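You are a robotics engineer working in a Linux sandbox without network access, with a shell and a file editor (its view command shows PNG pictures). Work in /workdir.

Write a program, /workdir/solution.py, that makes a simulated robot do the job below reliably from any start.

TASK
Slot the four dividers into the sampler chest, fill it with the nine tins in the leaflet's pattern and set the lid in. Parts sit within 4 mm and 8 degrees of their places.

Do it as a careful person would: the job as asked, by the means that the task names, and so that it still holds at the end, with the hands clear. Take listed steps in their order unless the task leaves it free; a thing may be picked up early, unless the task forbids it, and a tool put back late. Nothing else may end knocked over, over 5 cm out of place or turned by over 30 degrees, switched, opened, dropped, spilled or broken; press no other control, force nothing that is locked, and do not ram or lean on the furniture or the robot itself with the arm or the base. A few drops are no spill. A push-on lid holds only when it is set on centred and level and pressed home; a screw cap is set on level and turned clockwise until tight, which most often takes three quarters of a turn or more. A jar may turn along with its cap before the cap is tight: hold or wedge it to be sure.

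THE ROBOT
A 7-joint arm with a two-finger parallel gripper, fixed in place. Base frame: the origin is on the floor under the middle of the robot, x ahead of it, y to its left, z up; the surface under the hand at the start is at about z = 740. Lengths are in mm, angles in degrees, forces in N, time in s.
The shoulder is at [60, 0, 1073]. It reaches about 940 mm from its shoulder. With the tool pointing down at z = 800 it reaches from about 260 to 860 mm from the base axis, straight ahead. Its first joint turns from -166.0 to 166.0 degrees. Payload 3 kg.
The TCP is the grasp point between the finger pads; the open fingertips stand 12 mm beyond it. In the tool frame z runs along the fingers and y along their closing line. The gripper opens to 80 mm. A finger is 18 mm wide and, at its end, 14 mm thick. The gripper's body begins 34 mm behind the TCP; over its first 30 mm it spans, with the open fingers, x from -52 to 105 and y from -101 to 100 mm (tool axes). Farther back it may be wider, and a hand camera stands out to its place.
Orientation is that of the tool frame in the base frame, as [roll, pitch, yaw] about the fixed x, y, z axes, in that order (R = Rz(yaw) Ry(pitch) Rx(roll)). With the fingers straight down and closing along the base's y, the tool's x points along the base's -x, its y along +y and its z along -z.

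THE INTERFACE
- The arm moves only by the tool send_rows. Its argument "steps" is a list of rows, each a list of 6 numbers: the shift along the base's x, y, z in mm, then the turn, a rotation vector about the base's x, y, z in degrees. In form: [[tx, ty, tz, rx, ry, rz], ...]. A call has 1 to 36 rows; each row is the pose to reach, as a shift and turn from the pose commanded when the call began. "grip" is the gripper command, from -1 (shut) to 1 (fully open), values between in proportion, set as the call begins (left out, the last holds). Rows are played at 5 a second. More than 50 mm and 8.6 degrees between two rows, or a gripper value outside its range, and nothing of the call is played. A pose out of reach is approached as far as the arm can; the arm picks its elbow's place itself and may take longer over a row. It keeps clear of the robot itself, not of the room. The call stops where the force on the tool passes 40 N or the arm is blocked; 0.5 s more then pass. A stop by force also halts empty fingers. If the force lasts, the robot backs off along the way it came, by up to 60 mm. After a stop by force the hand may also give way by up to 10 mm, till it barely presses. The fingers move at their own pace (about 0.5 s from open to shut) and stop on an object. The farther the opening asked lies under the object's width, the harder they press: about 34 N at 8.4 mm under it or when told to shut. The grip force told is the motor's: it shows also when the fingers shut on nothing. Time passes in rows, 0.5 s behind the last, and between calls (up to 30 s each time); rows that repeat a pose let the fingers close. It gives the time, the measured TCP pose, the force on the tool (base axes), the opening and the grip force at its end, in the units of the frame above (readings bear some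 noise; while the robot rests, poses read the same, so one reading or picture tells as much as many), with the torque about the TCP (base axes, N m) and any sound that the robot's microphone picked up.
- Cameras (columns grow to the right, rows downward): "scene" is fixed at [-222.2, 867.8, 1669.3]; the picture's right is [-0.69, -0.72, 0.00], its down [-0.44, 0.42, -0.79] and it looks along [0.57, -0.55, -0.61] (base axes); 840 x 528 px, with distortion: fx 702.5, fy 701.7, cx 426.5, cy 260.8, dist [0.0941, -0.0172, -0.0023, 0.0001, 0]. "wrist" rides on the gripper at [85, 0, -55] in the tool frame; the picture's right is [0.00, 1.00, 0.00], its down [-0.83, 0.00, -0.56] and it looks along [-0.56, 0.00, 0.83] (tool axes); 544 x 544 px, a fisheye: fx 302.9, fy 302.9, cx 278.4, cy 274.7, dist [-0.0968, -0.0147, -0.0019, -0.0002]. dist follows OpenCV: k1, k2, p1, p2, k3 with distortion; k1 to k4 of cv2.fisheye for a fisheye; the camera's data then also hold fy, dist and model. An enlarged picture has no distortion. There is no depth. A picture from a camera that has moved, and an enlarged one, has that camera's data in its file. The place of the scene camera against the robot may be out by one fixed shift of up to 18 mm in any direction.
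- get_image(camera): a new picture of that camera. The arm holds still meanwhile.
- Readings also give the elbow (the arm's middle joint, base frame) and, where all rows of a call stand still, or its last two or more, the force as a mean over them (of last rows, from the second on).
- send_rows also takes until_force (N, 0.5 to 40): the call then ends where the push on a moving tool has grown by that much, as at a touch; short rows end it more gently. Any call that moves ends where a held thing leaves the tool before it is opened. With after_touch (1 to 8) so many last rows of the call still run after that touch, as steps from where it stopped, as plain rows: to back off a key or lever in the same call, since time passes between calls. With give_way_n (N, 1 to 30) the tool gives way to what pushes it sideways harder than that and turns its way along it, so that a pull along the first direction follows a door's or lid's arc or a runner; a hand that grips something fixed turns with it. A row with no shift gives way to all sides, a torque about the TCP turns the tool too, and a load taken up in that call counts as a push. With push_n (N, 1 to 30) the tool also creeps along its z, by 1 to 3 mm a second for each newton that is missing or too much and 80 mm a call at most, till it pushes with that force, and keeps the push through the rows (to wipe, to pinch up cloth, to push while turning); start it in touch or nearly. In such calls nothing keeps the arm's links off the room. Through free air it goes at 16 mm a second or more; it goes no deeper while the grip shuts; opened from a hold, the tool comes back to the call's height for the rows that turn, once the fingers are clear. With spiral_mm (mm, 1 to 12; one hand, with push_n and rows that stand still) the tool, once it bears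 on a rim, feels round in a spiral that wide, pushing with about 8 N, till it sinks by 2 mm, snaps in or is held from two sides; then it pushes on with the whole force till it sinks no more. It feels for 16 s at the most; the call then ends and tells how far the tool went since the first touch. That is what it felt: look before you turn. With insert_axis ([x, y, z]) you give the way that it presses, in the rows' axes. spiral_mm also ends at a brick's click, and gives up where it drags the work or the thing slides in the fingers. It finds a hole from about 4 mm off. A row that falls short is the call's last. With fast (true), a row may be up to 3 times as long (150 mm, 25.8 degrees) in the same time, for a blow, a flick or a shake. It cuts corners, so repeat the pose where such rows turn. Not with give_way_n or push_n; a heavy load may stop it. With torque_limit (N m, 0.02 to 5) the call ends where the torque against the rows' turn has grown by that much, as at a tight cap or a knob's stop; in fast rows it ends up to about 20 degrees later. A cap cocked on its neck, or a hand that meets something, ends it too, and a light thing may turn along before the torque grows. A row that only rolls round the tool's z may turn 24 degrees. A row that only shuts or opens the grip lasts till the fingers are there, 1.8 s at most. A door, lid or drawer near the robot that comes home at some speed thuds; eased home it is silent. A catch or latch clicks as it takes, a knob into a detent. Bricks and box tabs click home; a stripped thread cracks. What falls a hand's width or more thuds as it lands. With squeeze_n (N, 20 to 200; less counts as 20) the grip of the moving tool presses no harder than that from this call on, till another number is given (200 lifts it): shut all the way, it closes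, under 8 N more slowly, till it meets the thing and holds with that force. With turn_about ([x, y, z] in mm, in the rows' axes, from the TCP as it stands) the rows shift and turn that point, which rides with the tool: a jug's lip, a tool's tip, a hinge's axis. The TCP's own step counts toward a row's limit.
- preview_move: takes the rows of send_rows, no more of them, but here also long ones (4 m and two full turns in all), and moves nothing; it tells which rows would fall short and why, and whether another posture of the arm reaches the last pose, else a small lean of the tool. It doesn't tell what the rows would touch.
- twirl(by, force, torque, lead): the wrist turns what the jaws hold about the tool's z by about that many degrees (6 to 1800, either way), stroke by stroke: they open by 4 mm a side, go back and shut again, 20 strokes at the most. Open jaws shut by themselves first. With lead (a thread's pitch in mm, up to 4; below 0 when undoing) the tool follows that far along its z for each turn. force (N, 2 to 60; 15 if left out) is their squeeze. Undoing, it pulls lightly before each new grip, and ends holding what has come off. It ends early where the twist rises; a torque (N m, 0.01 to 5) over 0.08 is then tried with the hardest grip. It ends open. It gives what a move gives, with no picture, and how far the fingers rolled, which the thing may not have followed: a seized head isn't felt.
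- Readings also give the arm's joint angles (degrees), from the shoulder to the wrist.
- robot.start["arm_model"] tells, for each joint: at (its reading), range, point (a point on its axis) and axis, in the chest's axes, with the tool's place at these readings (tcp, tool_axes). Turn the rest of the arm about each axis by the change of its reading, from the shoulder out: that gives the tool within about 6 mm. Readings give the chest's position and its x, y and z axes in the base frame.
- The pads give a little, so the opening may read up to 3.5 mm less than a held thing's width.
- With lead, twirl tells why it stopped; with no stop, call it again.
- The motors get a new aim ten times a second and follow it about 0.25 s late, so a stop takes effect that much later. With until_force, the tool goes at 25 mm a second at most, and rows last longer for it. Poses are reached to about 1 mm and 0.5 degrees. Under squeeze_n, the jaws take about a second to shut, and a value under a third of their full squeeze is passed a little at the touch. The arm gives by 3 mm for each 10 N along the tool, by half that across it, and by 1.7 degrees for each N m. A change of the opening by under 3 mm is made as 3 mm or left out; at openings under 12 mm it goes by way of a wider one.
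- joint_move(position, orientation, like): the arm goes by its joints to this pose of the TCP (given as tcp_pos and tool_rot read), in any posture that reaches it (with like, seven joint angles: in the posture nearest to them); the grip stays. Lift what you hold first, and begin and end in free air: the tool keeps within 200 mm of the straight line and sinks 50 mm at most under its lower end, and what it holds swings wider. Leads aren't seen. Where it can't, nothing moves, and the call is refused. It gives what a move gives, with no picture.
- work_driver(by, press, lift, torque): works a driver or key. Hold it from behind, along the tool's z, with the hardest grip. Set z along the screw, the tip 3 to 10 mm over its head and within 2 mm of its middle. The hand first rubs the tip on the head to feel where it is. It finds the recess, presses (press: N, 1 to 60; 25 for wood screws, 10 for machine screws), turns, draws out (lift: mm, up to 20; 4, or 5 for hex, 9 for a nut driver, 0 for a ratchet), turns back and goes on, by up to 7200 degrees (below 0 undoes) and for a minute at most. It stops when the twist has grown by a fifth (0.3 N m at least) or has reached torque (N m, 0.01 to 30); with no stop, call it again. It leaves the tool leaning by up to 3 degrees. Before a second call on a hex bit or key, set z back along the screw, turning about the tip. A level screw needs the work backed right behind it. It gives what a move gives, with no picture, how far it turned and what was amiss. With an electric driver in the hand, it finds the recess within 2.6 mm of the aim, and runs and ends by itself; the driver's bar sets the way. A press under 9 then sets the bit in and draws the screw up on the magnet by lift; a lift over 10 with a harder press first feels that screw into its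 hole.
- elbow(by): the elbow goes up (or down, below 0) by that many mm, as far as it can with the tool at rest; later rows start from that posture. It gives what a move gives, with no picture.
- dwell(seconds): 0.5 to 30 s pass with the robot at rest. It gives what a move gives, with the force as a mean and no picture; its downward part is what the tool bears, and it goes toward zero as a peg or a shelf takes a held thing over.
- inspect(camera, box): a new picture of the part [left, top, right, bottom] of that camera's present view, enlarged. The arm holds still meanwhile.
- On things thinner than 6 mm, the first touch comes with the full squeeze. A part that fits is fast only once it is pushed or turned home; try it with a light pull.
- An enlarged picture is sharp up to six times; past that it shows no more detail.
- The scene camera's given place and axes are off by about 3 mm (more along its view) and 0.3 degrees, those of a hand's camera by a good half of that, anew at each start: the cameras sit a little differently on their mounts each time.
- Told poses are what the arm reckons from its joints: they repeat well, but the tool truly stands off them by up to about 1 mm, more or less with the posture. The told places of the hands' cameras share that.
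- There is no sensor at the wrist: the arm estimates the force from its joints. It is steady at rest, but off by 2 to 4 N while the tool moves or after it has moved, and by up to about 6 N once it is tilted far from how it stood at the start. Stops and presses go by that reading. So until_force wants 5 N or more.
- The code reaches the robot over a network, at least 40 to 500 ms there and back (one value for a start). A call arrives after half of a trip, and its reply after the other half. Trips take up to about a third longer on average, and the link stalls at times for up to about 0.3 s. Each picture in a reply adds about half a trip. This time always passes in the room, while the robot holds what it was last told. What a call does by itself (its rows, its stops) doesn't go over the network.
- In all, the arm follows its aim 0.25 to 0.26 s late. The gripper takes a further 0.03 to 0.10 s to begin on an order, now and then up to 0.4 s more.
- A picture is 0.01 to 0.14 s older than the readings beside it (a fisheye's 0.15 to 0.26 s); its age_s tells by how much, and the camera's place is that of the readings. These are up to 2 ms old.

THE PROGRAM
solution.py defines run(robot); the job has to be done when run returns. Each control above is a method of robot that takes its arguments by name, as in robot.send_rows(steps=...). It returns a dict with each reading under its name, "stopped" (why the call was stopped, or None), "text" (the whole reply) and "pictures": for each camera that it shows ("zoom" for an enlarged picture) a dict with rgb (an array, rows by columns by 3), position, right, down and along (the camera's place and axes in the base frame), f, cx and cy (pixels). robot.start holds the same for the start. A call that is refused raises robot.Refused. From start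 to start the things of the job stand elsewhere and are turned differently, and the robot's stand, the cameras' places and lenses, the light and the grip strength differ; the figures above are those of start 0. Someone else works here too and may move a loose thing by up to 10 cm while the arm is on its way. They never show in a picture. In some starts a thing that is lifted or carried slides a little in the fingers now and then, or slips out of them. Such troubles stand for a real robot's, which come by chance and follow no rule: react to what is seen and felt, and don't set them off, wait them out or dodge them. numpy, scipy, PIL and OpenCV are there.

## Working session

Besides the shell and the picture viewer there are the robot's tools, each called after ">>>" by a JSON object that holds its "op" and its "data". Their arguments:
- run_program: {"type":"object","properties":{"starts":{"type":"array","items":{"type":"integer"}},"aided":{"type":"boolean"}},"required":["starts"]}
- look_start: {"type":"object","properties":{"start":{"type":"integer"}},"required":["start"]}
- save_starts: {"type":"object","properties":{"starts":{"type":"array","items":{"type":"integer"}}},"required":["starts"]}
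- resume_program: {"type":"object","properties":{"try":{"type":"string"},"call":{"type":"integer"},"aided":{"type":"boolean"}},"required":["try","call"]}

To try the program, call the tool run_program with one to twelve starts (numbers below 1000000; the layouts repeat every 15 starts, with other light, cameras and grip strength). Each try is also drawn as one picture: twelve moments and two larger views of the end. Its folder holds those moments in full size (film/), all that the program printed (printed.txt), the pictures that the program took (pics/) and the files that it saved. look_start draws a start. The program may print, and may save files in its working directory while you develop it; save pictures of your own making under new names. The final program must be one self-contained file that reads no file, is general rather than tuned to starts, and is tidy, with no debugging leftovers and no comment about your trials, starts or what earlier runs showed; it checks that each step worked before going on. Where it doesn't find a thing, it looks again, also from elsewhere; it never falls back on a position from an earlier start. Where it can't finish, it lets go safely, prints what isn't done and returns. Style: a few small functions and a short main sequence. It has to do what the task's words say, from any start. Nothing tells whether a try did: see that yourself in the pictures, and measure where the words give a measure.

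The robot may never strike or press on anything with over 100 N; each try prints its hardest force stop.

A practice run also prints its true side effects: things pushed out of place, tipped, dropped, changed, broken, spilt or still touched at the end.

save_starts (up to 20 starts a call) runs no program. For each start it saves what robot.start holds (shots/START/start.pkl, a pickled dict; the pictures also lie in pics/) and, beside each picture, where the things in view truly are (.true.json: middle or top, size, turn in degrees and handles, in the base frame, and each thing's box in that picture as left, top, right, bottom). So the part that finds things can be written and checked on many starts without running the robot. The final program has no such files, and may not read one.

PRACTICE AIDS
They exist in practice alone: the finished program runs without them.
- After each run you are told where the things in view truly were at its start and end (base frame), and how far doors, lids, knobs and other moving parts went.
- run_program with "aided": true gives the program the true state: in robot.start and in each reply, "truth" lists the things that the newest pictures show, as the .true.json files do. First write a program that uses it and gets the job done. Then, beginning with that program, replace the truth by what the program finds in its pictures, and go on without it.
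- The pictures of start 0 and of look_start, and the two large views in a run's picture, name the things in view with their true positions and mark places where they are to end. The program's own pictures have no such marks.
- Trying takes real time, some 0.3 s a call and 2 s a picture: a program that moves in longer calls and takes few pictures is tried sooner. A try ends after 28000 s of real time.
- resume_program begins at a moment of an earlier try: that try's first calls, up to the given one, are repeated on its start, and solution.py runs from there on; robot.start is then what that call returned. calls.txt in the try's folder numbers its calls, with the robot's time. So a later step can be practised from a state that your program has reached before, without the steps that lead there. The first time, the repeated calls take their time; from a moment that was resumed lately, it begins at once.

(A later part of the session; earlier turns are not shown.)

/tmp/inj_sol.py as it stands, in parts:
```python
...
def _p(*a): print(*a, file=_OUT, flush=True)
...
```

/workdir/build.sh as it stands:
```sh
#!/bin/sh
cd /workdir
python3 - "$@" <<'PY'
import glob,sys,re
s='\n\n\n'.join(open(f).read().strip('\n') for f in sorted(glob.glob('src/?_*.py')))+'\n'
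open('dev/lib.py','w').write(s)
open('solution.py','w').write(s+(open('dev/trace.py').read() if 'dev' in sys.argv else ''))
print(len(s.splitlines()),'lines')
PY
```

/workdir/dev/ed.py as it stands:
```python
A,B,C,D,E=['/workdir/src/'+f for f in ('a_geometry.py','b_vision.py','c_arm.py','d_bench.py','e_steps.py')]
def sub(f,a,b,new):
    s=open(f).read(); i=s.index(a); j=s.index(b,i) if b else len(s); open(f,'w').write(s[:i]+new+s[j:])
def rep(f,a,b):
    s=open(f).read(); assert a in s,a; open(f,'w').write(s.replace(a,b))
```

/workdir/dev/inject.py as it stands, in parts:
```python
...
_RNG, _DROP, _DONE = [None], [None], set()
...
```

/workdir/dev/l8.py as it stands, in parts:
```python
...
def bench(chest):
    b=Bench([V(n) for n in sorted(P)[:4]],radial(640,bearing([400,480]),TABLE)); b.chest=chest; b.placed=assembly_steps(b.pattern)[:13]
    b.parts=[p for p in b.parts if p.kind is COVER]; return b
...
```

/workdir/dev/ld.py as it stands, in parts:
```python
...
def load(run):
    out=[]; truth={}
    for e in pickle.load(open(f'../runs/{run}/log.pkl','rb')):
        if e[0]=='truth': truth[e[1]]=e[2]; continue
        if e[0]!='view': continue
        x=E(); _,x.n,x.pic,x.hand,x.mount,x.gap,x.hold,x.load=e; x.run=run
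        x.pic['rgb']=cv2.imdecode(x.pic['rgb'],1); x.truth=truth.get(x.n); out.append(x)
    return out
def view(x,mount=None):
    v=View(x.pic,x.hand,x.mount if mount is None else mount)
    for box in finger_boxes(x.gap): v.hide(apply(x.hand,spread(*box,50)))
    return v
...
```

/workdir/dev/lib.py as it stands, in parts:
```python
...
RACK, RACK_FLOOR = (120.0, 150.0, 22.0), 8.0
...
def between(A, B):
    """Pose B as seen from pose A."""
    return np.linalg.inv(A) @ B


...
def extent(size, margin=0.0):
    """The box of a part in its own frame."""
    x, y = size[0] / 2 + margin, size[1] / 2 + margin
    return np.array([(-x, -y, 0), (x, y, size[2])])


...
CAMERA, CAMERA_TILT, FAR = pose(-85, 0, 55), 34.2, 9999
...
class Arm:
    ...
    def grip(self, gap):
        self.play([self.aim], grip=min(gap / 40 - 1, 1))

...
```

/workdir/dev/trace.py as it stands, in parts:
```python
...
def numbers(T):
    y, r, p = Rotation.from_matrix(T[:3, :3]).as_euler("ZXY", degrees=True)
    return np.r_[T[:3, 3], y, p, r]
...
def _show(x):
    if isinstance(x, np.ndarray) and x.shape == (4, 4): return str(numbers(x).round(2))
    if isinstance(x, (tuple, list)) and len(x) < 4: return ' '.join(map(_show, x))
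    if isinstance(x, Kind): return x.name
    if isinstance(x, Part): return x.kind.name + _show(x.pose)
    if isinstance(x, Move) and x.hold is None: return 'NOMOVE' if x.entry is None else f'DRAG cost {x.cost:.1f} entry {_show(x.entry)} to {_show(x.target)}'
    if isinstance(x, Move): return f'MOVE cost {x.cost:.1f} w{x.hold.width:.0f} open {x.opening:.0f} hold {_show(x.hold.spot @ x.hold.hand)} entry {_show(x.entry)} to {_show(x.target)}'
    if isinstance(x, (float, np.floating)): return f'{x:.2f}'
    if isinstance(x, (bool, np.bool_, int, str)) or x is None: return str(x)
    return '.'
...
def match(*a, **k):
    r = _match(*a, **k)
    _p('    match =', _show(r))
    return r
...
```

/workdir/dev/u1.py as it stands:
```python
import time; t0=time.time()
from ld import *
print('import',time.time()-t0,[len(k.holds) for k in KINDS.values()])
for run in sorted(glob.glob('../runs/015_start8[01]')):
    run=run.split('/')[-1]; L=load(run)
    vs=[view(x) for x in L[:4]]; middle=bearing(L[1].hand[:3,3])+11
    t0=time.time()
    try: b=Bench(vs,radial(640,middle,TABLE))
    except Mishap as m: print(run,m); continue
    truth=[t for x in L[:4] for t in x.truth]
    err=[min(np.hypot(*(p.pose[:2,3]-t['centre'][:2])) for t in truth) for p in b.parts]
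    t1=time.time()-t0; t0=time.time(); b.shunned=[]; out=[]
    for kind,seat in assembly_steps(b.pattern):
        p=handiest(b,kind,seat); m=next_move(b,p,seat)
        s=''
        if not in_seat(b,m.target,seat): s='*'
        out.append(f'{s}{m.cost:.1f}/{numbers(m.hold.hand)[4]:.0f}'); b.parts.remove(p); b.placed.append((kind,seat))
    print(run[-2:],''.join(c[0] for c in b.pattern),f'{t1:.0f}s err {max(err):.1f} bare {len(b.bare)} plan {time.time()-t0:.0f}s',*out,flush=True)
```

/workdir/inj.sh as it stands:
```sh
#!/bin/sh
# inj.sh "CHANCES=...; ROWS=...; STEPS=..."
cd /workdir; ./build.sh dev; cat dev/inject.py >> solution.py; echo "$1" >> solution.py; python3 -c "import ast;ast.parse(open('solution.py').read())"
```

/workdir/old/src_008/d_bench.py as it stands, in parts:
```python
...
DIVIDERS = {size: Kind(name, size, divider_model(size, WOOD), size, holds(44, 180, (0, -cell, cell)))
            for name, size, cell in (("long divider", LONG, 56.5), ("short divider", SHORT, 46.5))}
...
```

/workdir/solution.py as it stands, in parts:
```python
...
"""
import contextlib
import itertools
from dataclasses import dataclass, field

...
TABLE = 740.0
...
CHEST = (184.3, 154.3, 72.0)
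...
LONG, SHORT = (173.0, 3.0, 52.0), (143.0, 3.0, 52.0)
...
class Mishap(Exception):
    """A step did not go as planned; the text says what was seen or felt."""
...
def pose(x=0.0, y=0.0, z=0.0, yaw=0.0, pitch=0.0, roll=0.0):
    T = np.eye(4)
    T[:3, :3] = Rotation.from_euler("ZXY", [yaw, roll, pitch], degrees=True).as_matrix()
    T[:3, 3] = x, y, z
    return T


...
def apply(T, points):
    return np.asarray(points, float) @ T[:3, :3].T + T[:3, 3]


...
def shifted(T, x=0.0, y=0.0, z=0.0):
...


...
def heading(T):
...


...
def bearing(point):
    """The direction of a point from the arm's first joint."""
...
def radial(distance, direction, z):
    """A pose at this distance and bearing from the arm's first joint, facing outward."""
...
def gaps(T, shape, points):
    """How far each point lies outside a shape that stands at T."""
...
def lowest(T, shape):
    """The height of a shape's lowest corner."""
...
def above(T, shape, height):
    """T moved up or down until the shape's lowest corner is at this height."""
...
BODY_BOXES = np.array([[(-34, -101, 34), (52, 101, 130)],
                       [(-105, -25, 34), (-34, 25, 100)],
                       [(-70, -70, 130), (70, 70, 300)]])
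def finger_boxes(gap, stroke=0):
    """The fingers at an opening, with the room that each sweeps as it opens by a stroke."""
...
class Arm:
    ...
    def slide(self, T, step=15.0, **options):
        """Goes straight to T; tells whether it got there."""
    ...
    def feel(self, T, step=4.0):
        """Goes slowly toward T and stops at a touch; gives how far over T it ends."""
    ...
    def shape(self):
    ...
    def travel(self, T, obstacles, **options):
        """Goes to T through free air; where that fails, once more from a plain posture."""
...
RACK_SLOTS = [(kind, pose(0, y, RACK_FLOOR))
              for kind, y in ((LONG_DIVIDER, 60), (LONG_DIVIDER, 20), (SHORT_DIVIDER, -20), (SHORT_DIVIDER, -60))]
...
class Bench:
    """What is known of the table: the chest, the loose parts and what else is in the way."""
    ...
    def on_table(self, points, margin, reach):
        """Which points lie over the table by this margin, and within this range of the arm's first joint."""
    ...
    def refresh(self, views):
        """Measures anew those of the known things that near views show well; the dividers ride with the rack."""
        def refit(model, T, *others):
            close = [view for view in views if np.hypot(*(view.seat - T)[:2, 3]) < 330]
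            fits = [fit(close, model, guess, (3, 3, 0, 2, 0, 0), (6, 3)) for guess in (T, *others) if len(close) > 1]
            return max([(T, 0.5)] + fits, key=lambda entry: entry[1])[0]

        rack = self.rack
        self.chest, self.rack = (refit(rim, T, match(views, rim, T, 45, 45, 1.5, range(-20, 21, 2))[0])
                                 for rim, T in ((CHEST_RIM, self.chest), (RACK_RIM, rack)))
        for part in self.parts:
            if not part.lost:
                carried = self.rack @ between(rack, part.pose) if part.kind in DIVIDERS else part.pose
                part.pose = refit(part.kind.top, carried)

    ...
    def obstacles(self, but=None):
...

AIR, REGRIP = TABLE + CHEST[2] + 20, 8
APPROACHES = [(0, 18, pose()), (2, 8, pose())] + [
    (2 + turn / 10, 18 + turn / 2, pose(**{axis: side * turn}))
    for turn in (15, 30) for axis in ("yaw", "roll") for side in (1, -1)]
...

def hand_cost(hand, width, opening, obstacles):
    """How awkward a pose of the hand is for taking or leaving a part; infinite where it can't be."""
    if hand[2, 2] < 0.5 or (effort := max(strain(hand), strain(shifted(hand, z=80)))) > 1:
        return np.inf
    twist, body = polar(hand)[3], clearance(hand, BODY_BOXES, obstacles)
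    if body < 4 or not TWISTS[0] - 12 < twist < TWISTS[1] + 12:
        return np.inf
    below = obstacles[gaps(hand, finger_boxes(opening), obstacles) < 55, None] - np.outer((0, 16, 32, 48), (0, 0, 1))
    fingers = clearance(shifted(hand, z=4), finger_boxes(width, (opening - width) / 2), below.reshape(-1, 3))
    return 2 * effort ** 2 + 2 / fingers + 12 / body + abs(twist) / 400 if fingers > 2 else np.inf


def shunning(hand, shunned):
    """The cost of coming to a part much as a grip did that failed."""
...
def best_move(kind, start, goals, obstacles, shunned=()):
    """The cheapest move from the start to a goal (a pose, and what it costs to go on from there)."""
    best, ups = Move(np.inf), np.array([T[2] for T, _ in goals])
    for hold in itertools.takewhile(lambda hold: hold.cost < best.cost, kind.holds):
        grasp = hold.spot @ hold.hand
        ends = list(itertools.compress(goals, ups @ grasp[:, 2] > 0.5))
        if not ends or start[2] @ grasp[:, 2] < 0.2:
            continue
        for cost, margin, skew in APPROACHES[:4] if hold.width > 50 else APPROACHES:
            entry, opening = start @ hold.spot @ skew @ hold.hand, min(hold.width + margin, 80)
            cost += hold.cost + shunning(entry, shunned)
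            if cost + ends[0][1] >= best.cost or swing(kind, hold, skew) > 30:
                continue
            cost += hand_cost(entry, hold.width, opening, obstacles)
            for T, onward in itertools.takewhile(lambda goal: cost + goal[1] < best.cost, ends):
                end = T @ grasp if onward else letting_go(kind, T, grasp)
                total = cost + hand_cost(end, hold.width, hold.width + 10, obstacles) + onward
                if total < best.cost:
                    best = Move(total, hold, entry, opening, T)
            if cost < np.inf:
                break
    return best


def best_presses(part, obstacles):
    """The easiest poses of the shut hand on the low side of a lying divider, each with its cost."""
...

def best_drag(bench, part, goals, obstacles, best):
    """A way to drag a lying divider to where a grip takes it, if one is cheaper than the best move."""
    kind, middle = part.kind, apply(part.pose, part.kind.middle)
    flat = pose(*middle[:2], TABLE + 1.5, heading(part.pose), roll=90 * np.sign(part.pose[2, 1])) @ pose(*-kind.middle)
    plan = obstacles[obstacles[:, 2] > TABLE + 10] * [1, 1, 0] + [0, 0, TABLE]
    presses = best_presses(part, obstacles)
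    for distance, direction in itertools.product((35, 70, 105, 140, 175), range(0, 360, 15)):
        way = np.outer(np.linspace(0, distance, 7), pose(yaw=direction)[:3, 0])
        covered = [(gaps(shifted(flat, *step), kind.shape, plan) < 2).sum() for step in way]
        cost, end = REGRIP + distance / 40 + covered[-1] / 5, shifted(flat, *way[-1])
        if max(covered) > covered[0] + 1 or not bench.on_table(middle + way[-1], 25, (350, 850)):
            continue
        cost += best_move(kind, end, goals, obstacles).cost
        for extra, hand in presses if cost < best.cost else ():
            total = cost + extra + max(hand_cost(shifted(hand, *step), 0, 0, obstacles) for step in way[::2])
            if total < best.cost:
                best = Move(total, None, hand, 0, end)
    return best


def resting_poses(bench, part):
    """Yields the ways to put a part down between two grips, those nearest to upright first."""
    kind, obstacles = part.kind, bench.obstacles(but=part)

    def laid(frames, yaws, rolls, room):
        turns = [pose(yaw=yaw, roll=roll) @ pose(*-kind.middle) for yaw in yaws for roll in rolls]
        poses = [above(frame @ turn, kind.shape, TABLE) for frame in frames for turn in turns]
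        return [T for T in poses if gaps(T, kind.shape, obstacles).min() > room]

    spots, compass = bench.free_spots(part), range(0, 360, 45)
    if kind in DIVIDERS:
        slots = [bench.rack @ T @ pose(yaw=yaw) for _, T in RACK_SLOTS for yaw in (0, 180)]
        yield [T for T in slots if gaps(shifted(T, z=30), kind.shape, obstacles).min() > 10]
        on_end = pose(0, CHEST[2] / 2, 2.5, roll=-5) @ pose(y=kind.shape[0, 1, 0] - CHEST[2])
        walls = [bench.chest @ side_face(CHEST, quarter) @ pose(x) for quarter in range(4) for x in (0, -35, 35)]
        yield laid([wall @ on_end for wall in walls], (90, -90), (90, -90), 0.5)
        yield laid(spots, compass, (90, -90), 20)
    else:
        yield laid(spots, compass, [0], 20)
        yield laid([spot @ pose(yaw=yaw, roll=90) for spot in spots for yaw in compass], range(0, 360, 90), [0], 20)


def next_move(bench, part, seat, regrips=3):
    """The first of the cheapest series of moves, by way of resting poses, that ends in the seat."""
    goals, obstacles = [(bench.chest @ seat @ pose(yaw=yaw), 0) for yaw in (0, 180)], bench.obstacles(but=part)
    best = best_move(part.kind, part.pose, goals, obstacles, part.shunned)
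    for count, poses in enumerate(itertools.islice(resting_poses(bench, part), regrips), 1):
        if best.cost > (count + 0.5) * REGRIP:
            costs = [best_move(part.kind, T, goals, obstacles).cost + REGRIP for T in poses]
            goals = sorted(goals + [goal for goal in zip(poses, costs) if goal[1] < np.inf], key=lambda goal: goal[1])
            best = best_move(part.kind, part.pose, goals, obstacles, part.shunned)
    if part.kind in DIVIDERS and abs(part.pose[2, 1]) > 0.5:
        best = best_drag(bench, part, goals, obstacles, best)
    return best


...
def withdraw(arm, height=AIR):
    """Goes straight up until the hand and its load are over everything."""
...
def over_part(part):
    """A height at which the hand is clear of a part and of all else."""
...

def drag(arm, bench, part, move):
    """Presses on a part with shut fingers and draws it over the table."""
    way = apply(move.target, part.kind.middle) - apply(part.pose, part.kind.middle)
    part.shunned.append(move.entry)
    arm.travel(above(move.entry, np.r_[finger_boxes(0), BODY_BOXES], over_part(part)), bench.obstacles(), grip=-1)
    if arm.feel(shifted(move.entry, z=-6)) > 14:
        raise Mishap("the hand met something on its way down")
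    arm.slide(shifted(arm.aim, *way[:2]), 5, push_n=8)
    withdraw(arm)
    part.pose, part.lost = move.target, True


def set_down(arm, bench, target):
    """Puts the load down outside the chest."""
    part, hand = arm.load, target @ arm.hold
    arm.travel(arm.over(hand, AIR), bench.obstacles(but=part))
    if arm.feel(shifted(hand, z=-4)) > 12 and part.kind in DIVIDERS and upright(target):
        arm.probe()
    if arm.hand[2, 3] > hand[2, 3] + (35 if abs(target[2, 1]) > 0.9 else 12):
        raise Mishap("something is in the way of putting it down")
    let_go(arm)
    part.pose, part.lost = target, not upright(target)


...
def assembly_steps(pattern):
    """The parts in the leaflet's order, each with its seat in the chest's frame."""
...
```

```bash
cd /workdir; PYTHONPATH=dev python3 - <<'E'
from ed import *
sub(E,'AIR, REGRIP =','def hand_cost(','''AIR, REGRIP, RUN_UP = TABLE + CHEST[2] + 20, 8, 6


@dataclass
class Move:
    """Takes a part to a target. The hand comes to it at entry, so far open.

    With no hold the shut fingers shove the part along a way: pressed on it, or else from behind.
    """
    cost: float
    hold: Hold = None
    entry: np.ndarray = None
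    opening: float = None
    target: np.ndarray = None
    way: np.ndarray = None
    pressed: bool = False


@functools.cache
def approaches(width):
    """The ways to come to a hold, the plainest first: their cost, spare opening and skew.

    Closing askew turns the part; a leaning divider can also be raised about its foot.
    """
    def askew(turn, axis):
        return [(2 + turn / 10, 18 + turn / 2, pose(**{axis: side * turn})) for side in (1, -1)]

    ways = [(0, 18, pose()), (2, 8, pose())] + askew(15, "yaw")
    if width < 10:
        ways += [(2 + turn / 20, 2 * turn, pose(z=-LONG[2], roll=side * turn) @ pose(z=LONG[2]))
                 for turn in (20, 33) for side in (1, -1)]
    return ways if width > 50 else ways + askew(15, "roll") + askew(30, "yaw") + askew(30, "roll")


''')
rep(A,"import contextlib\n","import contextlib\nimport functools\n")
rep(E,"in APPROACHES[:4] if hold.width > 50 else APPROACHES:","in approaches(round(hold.width)):")
sub(E,'def best_drag(','def resting_poses(','''def drags(part, obstacles):
    """Yields the ways to drag a lying divider over the table: its pose to start from, the way, the hand's poses."""
    middle, presses = apply(part.pose, part.kind.middle), best_presses(part, obstacles)
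    flat = pose(*middle[:2], TABLE + 1.5, heading(part.pose), roll=90 * np.sign(part.pose[2, 1]))
    for distance, direction in itertools.product((35, 70, 105, 140, 175), range(0, 360, 15)):
        yield flat @ pose(*-part.kind.middle), distance * pose(yaw=direction)[:3, 0], presses, True


def pushes(part):
    """Yields the ways to push a fallen divider along its length, in the same form."""
    for side in (1, -1):
        rear = apply(part.pose, part.kind.middle - [side * (part.kind.shape[0, 1, 0] + 14 + RUN_UP), 0, 0])
        height = max(rear[2] - 6, lowest(part.pose, part.kind.shape) + 1.3)
        hands = [above(pose(*rear, heading(part.pose) + yaw, pitch, roll), finger_boxes(0), height)
                 for yaw, pitch, roll in itertools.product((90, -90), (0, 20, -20), (0, 15, -15))]
        hands = [(15 * (1 - hand[2, 2]) + shunning(hand, part.shunned), hand) for hand in hands]
        for distance in (24, 40):
            yield part.pose, side * distance * part.pose[:3, 0], hands, False


def best_shove(bench, part, goals, obstacles, best):
    """A way to shove a fallen divider to where a grip takes it, if one is cheaper than the best move."""
    kind, (steepness, tilt) = part.kind, np.abs(part.pose[2, :2])
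    for start, way, hands, pressed in itertools.chain(pushes(part) if steepness < 0.1 < tilt else (),
                                                      drags(part, obstacles) if tilt > 0.5 else ()):
        middle, steps, end = apply(start, kind.middle), np.linspace(0 * way, way, 7), shifted(start, *way)
        plan = obstacles[obstacles[:, 2] > middle[2] + 8] * [1, 1, 0] + [0, 0, middle[2]]
        covered = [(gaps(shifted(start, *step), kind.shape, plan) < 2).sum() for step in steps]
        if max(covered) > covered[0] + 1 or not bench.on_table(middle + way, 25, (350, 850)):
            continue
        cost = REGRIP + np.linalg.norm(way) / 40 + covered[-1] / 5 + best_move(kind, end, goals, obstacles).cost
        cost += lowest(part.pose, kind.shape) - lowest(start, kind.shape)
        way = way if pressed else way * (1 + RUN_UP / np.linalg.norm(way))
        for extra, hand in hands if cost < best.cost else ():
            total = cost + extra + max(hand_cost(shifted(hand, *way * k / 3), 0, 0, obstacles) for k in range(4))
            if total < best.cost:
                best = Move(total, None, hand, 0, end, way, pressed)
    return best


''')
rep(E,'''    if part.kind in DIVIDERS and abs(part.pose[2, 1]) > 0.5:
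        best = best_drag(bench, part, goals, obstacles, best)
    return best
''','''    return best_shove(bench, part, goals, obstacles, best) if part.kind in DIVIDERS else best
''')
sub(E,'def drag(','def set_down(','''def shove(arm, bench, part, move):
    """Drags or pushes a part with shut fingers."""
    part.shunned.append(move.entry)
    arm.travel(above(move.entry, np.r_[finger_boxes(0), BODY_BOXES], over_part(part)), bench.obstacles(), grip=-1)
    depth, slack, control = (6, 14, {"push_n": 8}) if move.pressed else (0, 3, {"until_force": 10})
    if arm.feel(shifted(move.entry, z=-depth)) > slack:
        raise Mishap("the hand met something on its way down")
    arm.slide(shifted(arm.aim, *move.way[:2]), 5, **control)
    if not move.pressed:
        arm.slide(shifted(arm.aim, *-move.way[:2] / 8))
    withdraw(arm)
    part.pose, part.lost = move.target, True


''')
rep(E,"            drag(arm, bench, part, move)","            shove(arm, bench, part, move)")
rep(D,"match(views, rim, T, 45, 45, 1.5, range(-20, 21, 2))","match(views, rim, T, 110, 110, 1.5, range(-30, 31, 2))")
E
sed -i "s/'drag'/'shove'/; s/f'DRAG cost/f'{\"DRAG\" if x.pressed else \"PUSH\"} cost/" dev/trace.py
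./build.sh; awk 'length>120' solution.py; cd dev; cat > ln.py <<'E'
from ld import *
def lean(b,k,inward=1):
    T=b.rack@RACK_SLOTS[k][1]; return above(T@pose(0,1.65*inward,0,roll=55*inward),RACK_SLOTS[k][0].shape,TABLE+20.3)
def say(m):
    if m.cost==np.inf: return 'NONE'
    if not m.hold: return f'{"DRAG" if m.pressed else "PUSH"}{np.linalg.norm(m.way):.0f} {m.cost:.0f}'
    return f'GRIP w{m.hold.width:.0f} o{m.opening:.0f} {m.cost:.0f} x{m.hold.spot[0,3]:.0f} e{numbers(m.entry)[4:].round()} z{m.target[2,3]:.0f}'
if __name__=='__main__':
  for run in sys.argv[1:]:
    L=load(run)
    for k in range(3):
        b=Bench([view(x) for x in L[:4]],radial(640,bearing(L[1].hand[:3,3])+11,TABLE)) if k==0 else b
        steps=assembly_steps(b.pattern); p=b.parts[0]; p.pose=lean(b,k); t0=time.time(); out=[]
        for _ in range(2):
            m=next_move(b,p,steps[k][1]); out.append(say(m))
            if m.hold or m.cost==np.inf: break
            p.pose=m.target
        print(run,k,' -> '.join(out),f'{time.time()-t0:.0f}s',flush=True); b.parts.remove(p); b.placed.append(steps[k])
E
python3 u1.py; (timeout 500 python3 ln.py 028_start155 021_start133 021_start136 > /tmp/l1.txt & timeout 500 python3 ln.py 021_start137 021_start138 021_start141 > /tmp/l2.txt; wait); cat /tmp/l1.txt /tmp/l2.txt
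```

```text
1416 lines
import 0.9021544456481934 [1592, 1596, 2448, 2448, 2448, 220]
80 yrgryrgry 3s err 5.0 bare 3231 plan 1s 2.2/0 2.2/0 2.3/0 1.9/0 1.4/0 1.2/0 0.9/0 1.2/0 0.8/0 1.1/0 2.2/12 1.6/0 1.5/0 1.6/12
81 yrgryrgry 3s err 3.1 bare 2338 plan 2s 2.3/0 2.3/0 2.4/0 2.1/0 1.1/0 1.1/0 1.2/0 0.9/0 1.2/0 1.1/0 1.3/0 1.4/0 9.9/45 3.1/30
028_start155 0 PUSH30 22 -> GRIP w3 o69 12 x-76 e[ 30. -22.] z745 40s
028_start155 1 PUSH46 18 -> GRIP w3 o69 8 x-56 e[ 22. -22.] z745 28s
028_start155 2 PUSH46 18 -> GRIP w3 o69 8 x-47 e[ 22. -22.] z745 36s
021_start133 0 PUSH30 25 -> GRIP w3 o36 16 x-76 e[ 30. -25.] z745 32s
021_start133 1 PUSH46 18 -> GRIP w3 o43 8 x-56 e[ 22. -35.] z745 25s
021_start133 2 PUSH46 19 -> GRIP w3 o43 8 x-47 e[ 12. -35.] z745 31s
021_start136 0 PUSH46 31 -> PUSH30 17 35s
021_start136 1 PUSH46 18 -> GRIP w3 o69 8 x-56 e[  0. -22.] z745 25s
021_start136 2 PUSH46 18 -> GRIP w3 o69 8 x-47 e[  0. -22.] z745 33s
021_start137 0 PUSH30 21 -> GRIP w3 o69 11 x-76 e[ 30. -22.] z745 35s
021_start137 1 PUSH46 18 -> GRIP w3 o43 8 x-56 e[ 22. -35.] z745 28s
021_start137 2 PUSH46 18 -> GRIP w3 o69 8 x-47 e[  0. -22.] z745 30s
021_start138 0 PUSH46 20 -> GRIP w3 o69 10 x-76 e[ 38. -22.] z745 39s
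021_start138 1 PUSH46 19 -> GRIP w3 o69 8 x-56 e[ 30. -22.] z745 32s
021_start138 2 PUSH46 20 -> GRIP w3 o69 8 x-47 e[ 30. -22.] z745 36s
021_start141 0 PUSH46 30 -> PUSH46 17 34s
021_start141 1 PUSH46 20 -> GRIP w3 o69 8 x-56 e[ 12. -22.] z745 26s
021_start141 2 PUSH46 20 -> GRIP w3 o69 8 x-47 e[ 22. -22.] z745 37s
```

```bash
cd /workdir; PYTHONPATH=dev python3 - <<'E'
from ed import *
rep(E,'''        if max(covered) > covered[0] + 1 or not bench.on_table(middle + way, 25, (350, 850)):
            continue
''','''        borne = gaps(bench.rack, extent((*RACK[:2], FAR), -12)[None], [middle, middle + way]) == 0
        if (max(covered) > covered[0] + 1 or not bench.on_table(middle + way, 25, (350, 850))
                or (borne[0] and not borne[1] and not pressed)):
            continue
''')
E
cat >> dev/inject.py <<'E'
LEAN, INWARD = 0, 0.7
_pick2, _LEANED = pick_up, set()
def pick_up(arm, bench, part, move):
    R = _RNG[0]
    if part.kind in DIVIDERS and id(part) not in _LEANED and R.random() < LEAN:
        _LEANED.add(id(part))
        arm.travel(shifted(move.entry, z=55), bench.obstacles(), grip=move.opening / 40 - 1); arm.feel(move.entry, 5); arm.grip(0)
        hold = between(part.pose, arm.aim); side = 1 if R.random() < INWARD else -1
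        arm.slide(shifted(arm.aim, z=17))
        T = shifted(part.pose, z=15.5) @ pose(0, side * R.uniform(0, 2), 0, roll=side * 14 * np.sign(part.pose[:3, 1] @ bench.rack[:3, 1]))
        arm.slide(T @ hold); _p('INJECT lean', side)
        arm.grip(14); arm.slide(shifted(arm.aim, z=50), 25); part.pose = T
        raise Mishap('staged lean')
    _LEANED.add(id(part))
    return _pick2(arm, bench, part, move)
E
./inj.sh "CHANCES=dict(divider=0,tin=0,lid=0); ROWS=(3,22); STEPS=(0,1,2,3); LEAN=0.8; INWARD=0.8"
```

```text
1418 lines
```

>>> {"op": "run_program", "data": {"starts": [155,157,158,159,160,161], "aided": true}}

```text
start 155: the program ran to its end; ended at 386 s after 204 calls; force stops 0; side effects: none; picture: runs/029_start155/film.png
truly, at the start (base frame, mm): sampler chest middle [508.0, 407.0, 776.0], turned -154.0 degrees; long divider middle [176.0, 533.0, 774.0], turned -33.0 degrees; short divider middle [132.0, 466.0, 774.0], turned -33.0 degrees; long divider middle [197.0, 566.0, 774.0], turned -33.0 degrees; short divider middle [154.0, 499.0, 774.0], turned -33.0 degrees; sampler tin middle [629.0, 169.0, 769.0], turned 69.0 degrees; sampler tin middle [547.0, 207.0, 769.0], turned -55.0 degrees; sampler tin middle [779.0, 63.0, 769.0], turned 158.0 degrees; sampler tin middle [572.0, 30.0, 769.0], turned -145.0 degrees; sampler tin middle [793.0, 261.0, 769.0], turned -146.0 degrees; sampler tin middle [487.0, 80.0, 769.0], turned -47.0 degrees; sampler tin middle [326.0, 267.0, 769.0], turned -100.0 degrees; sampler tin middle [445.0, 234.0, 769.0], turned 3.0 degrees; sampler tin middle [655.0, 273.0, 769.0], turned 118.0 degrees; chest lid middle [401.0, 701.0, 755.0], turned 9.0 degrees
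truly, at the end (base frame, mm): sampler chest middle [508.0, 408.0, 776.0], turned -154.0 degrees; long divider middle [518.0, 387.0, 771.0], turned -154.0 degrees; short divider middle [533.0, 420.0, 771.0], turned -64.0 degrees; long divider middle [498.0, 429.0, 771.0], turned -154.0 degrees; short divider middle [483.0, 395.0, 771.0], turned -64.0 degrees; sampler tin middle [629.0, 169.0, 769.0], turned 69.0 degrees; sampler tin middle [547.0, 207.0, 769.0], turned -55.0 degrees; sampler tin middle [779.0, 63.0, 769.0], turned 158.0 degrees; sampler tin middle [572.0, 30.0, 769.0], turned -145.0 degrees; sampler tin middle [793.0, 261.0, 769.0], turned -146.0 degrees; sampler tin middle [487.0, 80.0, 769.0], turned -47.0 degrees; sampler tin middle [326.0, 267.0, 769.0], turned -100.0 degrees; sampler tin middle [445.0, 234.0, 769.0], turned 3.0 degrees; sampler tin middle [655.0, 273.0, 769.0], turned 118.0 degrees; chest lid middle [401.0, 701.0, 755.0], turned 9.0 degrees; leaflet middle [748.0, 573.0, 873.0], turned -46.0 degrees
long divider: staged lean
long divider: staged lean
short divider: staged lean
short divider: staged lean
The chest is assembled.

start 157: the program ran to its end; ended at 985 s after 361 calls; force stops 0; side effects: none; picture: runs/029_start157/film.png
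truly, at the start (base frame, mm): sampler chest middle [408.0, 466.0, 776.0], turned -42.0 degrees; long divider middle [199.0, 609.0, 774.0], turned -18.0 degrees; short divider middle [175.0, 533.0, 774.0], turned -18.0 degrees; long divider middle [211.0, 647.0, 774.0], turned -18.0 degrees; short divider middle [187.0, 571.0, 774.0], turned -18.0 degrees; sampler tin middle [551.0, 158.0, 769.0], turned -78.0 degrees; sampler tin middle [432.0, 273.0, 769.0], turned 93.0 degrees; sampler tin middle [652.0, 358.0, 769.0], turned 79.0 degrees; sampler tin middle [284.0, 390.0, 769.0], turned -90.0 degrees; sampler tin middle [607.0, 74.0, 769.0], turned 31.0 degrees; sampler tin middle [575.0, 415.0, 769.0], turned -57.0 degrees; sampler tin middle [637.0, 479.0, 769.0], turned -86.0 degrees; sampler tin middle [668.0, 217.0, 769.0], turned -57.0 degrees; sampler tin middle [537.0, 595.0, 769.0], turned 11.0 degrees; chest lid middle [365.0, 725.0, 755.0], turned -46.0 degrees; divider stand middle [193.0, 590.0, 751.0], turned -18.0 degrees
truly, at the end (base frame, mm): sampler chest middle [470.0, 347.0, 776.0], turned -66.0 degrees; long divider middle [490.0, 356.0, 808.0], turned -66.0 degrees; short divider middle [419.0, 324.0, 841.0], turned -66.0 degrees; long divider middle [459.0, 333.0, 834.0], turned 114.0 degrees; short divider middle [455.0, 328.0, 821.0], turned -66.0 degrees; sampler tin middle [551.0, 158.0, 769.0], turned -78.0 degrees; sampler tin middle [463.0, 215.0, 769.0], turned 114.0 degrees; sampler tin middle [652.0, 358.0, 769.0], turned 79.0 degrees; sampler tin middle [284.0, 390.0, 769.0], turned -90.0 degrees; sampler tin middle [607.0, 74.0, 769.0], turned 31.0 degrees; sampler tin middle [575.0, 415.0, 769.0], turned -57.0 degrees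; sampler tin middle [637.0, 479.0, 769.0], turned -86.0 degrees; sampler tin middle [668.0, 217.0, 769.0], turned -57.0 degrees; sampler tin middle [537.0, 595.0, 769.0], turned 11.0 degrees; chest lid middle [369.0, 730.0, 755.0], turned -48.0 degrees; divider stand middle [454.0, 342.0, 792.0], turned -66.0 degrees
long divider: staged lean
long divider: it catches on its way in
long divider: it catches on its way in
long divider: it is not where it stood
long divider: something is in the way of putting it down
long divider: something is in the way of putting it down
long divider: something is in the way of putting it down
long divider: something is in the way of putting it down
long divider: something is in the way of putting it down
long divider: something is in the way of putting it down
long divider: something is in the way of putting it down
long divider: something is in the way of putting it down
Stopped: the long divider could not be put in. Not put in: long divider, long divider, short divider, short divider

start 158: the program ran to its end; ended at 460 s after 211 calls; force stops 0; side effects: none; picture: runs/029_start158/film.png
truly, at the start (base frame, mm): sampler chest middle [476.0, 570.0, 776.0], turned 177.0 degrees; long divider middle [151.0, 689.0, 774.0], turned -35.0 degrees; short divider middle [105.0, 623.0, 774.0], turned -35.0 degrees; long divider middle [174.0, 721.0, 774.0], turned -35.0 degrees; short divider middle [128.0, 656.0, 774.0], turned -35.0 degrees; sampler tin middle [282.0, 498.0, 769.0], turned 173.0 degrees; sampler tin middle [625.0, 413.0, 769.0], turned 137.0 degrees; sampler tin middle [531.0, 336.0, 769.0], turned 113.0 degrees; sampler tin middle [608.0, 283.0, 769.0], turned 129.0 degrees; sampler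 tin middle [676.0, 340.0, 769.0], turned 13.0 degrees; sampler tin middle [721.0, 417.0, 769.0], turned -85.0 degrees; sampler tin middle [602.0, 162.0, 769.0], turned 9.0 degrees; sampler tin middle [831.0, 310.0, 769.0], turned 168.0 degrees; sampler tin middle [431.0, 324.0, 769.0], turned 164.0 degrees; chest lid middle [307.0, 833.0, 755.0], turned 72.0 degrees
truly, at the end (base frame, mm): sampler chest middle [475.0, 566.0, 776.0], turned 177.0 degrees; long divider middle [473.0, 543.0, 771.0], turned 177.0 degrees; short divider middle [503.0, 564.0, 771.0], turned -93.0 degrees; long divider middle [476.0, 589.0, 771.0], turned 177.0 degrees; short divider middle [447.0, 568.0, 771.0], turned -93.0 degrees; sampler tin middle [282.0, 498.0, 769.0], turned 173.0 degrees; sampler tin middle [625.0, 413.0, 769.0], turned 137.0 degrees; sampler tin middle [531.0, 336.0, 769.0], turned 113.0 degrees; sampler tin middle [608.0, 283.0, 769.0], turned 129.0 degrees; sampler tin middle [676.0, 340.0, 769.0], turned 13.0 degrees; sampler tin middle [721.0, 417.0, 769.0], turned -85.0 degrees; sampler tin middle [602.0, 162.0, 769.0], turned 9.0 degrees; sampler tin middle [831.0, 310.0, 769.0], turned 168.0 degrees; sampler tin middle [431.0, 324.0, 769.0], turned 164.0 degrees; chest lid middle [307.0, 833.0, 755.0], turned 72.0 degrees; leaflet middle [691.0, 745.0, 873.0], turned -47.0 degrees
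long divider: staged lean
long divider: staged lean
long divider: it catches on its way in
short divider: staged lean
short divider: staged lean
The chest is assembled.

start 159: the program ran to its end; ended at 373 s after 188 calls; force stops 0; side effects: none; picture: runs/029_start159/film.png
truly, at the start (base frame, mm): sampler chest middle [322.0, 634.0, 776.0], turned 143.0 degrees; long divider middle [86.0, 568.0, 774.0], turned -47.0 degrees; short divider middle [28.0, 513.0, 774.0], turned -47.0 degrees; long divider middle [115.0, 596.0, 774.0], turned -47.0 degrees; short divider middle [57.0, 541.0, 774.0], turned -47.0 degrees; sampler tin middle [220.0, 513.0, 769.0], turned 30.0 degrees; sampler tin middle [444.0, 370.0, 769.0], turned -133.0 degrees; sampler tin middle [409.0, 482.0, 769.0], turned -103.0 degrees; sampler tin middle [598.0, 367.0, 769.0], turned 26.0 degrees; sampler tin middle [712.0, 283.0, 769.0], turned -129.0 degrees; sampler tin middle [526.0, 553.0, 769.0], turned -17.0 degrees; sampler tin middle [350.0, 378.0, 769.0], turned -57.0 degrees; sampler tin middle [599.0, 218.0, 769.0], turned 96.0 degrees; sampler tin middle [458.0, 199.0, 769.0], turned -112.0 degrees; chest lid middle [147.0, 839.0, 755.0], turned 37.0 degrees
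truly, at the end (base frame, mm): sampler chest middle [322.0, 635.0, 776.0], turned 143.0 degrees; long divider middle [309.0, 616.0, 771.0], turned -37.0 degrees; short divider middle [345.0, 618.0, 771.0], turned -127.0 degrees; long divider middle [336.0, 654.0, 771.0], turned -37.0 degrees; short divider middle [300.0, 652.0, 771.0], turned -127.0 degrees; sampler tin middle [220.0, 513.0, 769.0], turned 30.0 degrees; sampler tin middle [444.0, 370.0, 769.0], turned -133.0 degrees; sampler tin middle [409.0, 482.0, 769.0], turned -103.0 degrees; sampler tin middle [598.0, 367.0, 769.0], turned 26.0 degrees; sampler tin middle [712.0, 283.0, 769.0], turned -129.0 degrees; sampler tin middle [526.0, 553.0, 769.0], turned -17.0 degrees; sampler tin middle [350.0, 378.0, 769.0], turned -57.0 degrees; sampler tin middle [599.0, 218.0, 769.0], turned 96.0 degrees; sampler tin middle [458.0, 199.0, 769.0], turned -112.0 degrees; chest lid middle [147.0, 839.0, 755.0], turned 37.0 degrees; leaflet middle [584.0, 698.0, 873.0], turned -46.0 degrees
long divider: staged lean
long divider: staged lean
short divider: staged lean
short divider: staged lean
The chest is assembled.

start 160: the program ran to its end; ended at 311 s after 161 calls; force stops 0; side effects: none; picture: runs/029_start160/film.png
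truly, at the start (base frame, mm): sampler chest middle [459.0, 534.0, 776.0], turned -132.0 degrees; long divider middle [168.0, 657.0, 774.0], turned -14.0 degrees; short divider middle [148.0, 580.0, 774.0], turned -14.0 degrees; long divider middle [178.0, 696.0, 774.0], turned -14.0 degrees; short divider middle [158.0, 618.0, 774.0], turned -14.0 degrees; sampler tin middle [599.0, 620.0, 769.0], turned -154.0 degrees; sampler tin middle [716.0, 368.0, 769.0], turned -87.0 degrees; sampler tin middle [781.0, 264.0, 769.0], turned 2.0 degrees; sampler tin middle [498.0, 277.0, 769.0], turned 87.0 degrees; sampler tin middle [357.0, 374.0, 769.0], turned 117.0 degrees; sampler tin middle [577.0, 214.0, 769.0], turned 134.0 degrees; sampler tin middle [611.0, 486.0, 769.0], turned 113.0 degrees; sampler tin middle [676.0, 138.0, 769.0], turned 152.0 degrees; sampler tin middle [428.0, 343.0, 769.0], turned -136.0 degrees; chest lid middle [360.0, 759.0, 755.0], turned -165.0 degrees; divider stand middle [163.0, 638.0, 751.0], turned -14.0 degrees
truly, at the end (base frame, mm): sampler chest middle [460.0, 536.0, 776.0], turned -132.0 degrees; long divider middle [477.0, 521.0, 771.0], turned -132.0 degrees; short divider middle [479.0, 557.0, 771.0], turned -42.0 degrees; long divider middle [443.0, 552.0, 771.0], turned -132.0 degrees; short divider middle [441.0, 515.0, 771.0], turned -42.0 degrees; sampler tin middle [599.0, 620.0, 769.0], turned -154.0 degrees; sampler tin middle [498.0, 277.0, 769.0], turned 87.0 degrees; sampler tin middle [357.0, 374.0, 769.0], turned 117.0 degrees; sampler tin middle [577.0, 214.0, 769.0], turned 134.0 degrees; sampler tin middle [611.0, 486.0, 769.0], turned 113.0 degrees; sampler tin middle [676.0, 138.0, 769.0], turned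 152.0 degrees; sampler tin middle [428.0, 343.0, 769.0], turned -136.0 degrees; chest lid middle [360.0, 759.0, 755.0], turned -165.0 degrees; leaflet middle [692.0, 763.0, 873.0], turned -45.0 degrees; divider stand middle [150.0, 641.0, 751.0], turned -16.0 degrees
long divider: staged lean
long divider: staged lean
short divider: staged lean
The chest is assembled.

start 161: the program ran to its end; ended at 427 s after 188 calls; force stops 0; side effects: none; picture: runs/029_start161/film.png
truly, at the start (base frame, mm): sampler chest middle [372.0, 593.0, 776.0], turned -145.0 degrees; long divider middle [131.0, 713.0, 774.0], turned -44.0 degrees; short divider middle [76.0, 655.0, 774.0], turned -44.0 degrees; long divider middle [159.0, 742.0, 774.0], turned -44.0 degrees; short divider middle [103.0, 684.0, 774.0], turned -44.0 degrees; sampler tin middle [560.0, 611.0, 769.0], turned -45.0 degrees; sampler tin middle [335.0, 395.0, 769.0], turned -105.0 degrees; sampler tin middle [408.0, 312.0, 769.0], turned -5.0 degrees; sampler tin middle [692.0, 279.0, 769.0], turned 49.0 degrees; sampler tin middle [805.0, 274.0, 769.0], turned -143.0 degrees; sampler tin middle [461.0, 382.0, 769.0], turned 17.0 degrees; sampler tin middle [682.0, 421.0, 769.0], turned -29.0 degrees; sampler tin middle [511.0, 268.0, 769.0], turned 152.0 degrees; sampler tin middle [513.0, 510.0, 769.0], turned 180.0 degrees; chest lid middle [278.0, 794.0, 755.0], turned -51.0 degrees
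truly, at the end (base frame, mm): sampler chest middle [372.0, 593.0, 776.0], turned -145.0 degrees; long divider middle [385.0, 574.0, 771.0], turned -145.0 degrees; short divider middle [395.0, 610.0, 771.0], turned -55.0 degrees; long divider middle [359.0, 613.0, 771.0], turned -145.0 degrees; short divider middle [349.0, 577.0, 771.0], turned -55.0 degrees; sampler tin middle [560.0, 611.0, 769.0], turned -45.0 degrees; sampler tin middle [335.0, 395.0, 769.0], turned -105.0 degrees; sampler tin middle [408.0, 312.0, 769.0], turned -5.0 degrees; sampler tin middle [692.0, 279.0, 769.0], turned 49.0 degrees; sampler tin middle [461.0, 382.0, 769.0], turned 17.0 degrees; sampler tin middle [511.0, 268.0, 769.0], turned 152.0 degrees; sampler tin middle [513.0, 510.0, 769.0], turned 180.0 degrees; chest lid middle [278.0, 794.0, 755.0], turned -51.0 degrees; leaflet middle [530.0, 839.0, 873.0], turned -44.0 degrees; divider stand middle [112.0, 695.0, 751.0], turned -45.0 degrees
long divider: staged lean
long divider: staged lean
short divider: staged lean
short divider: staged lean
The chest is assembled.
```

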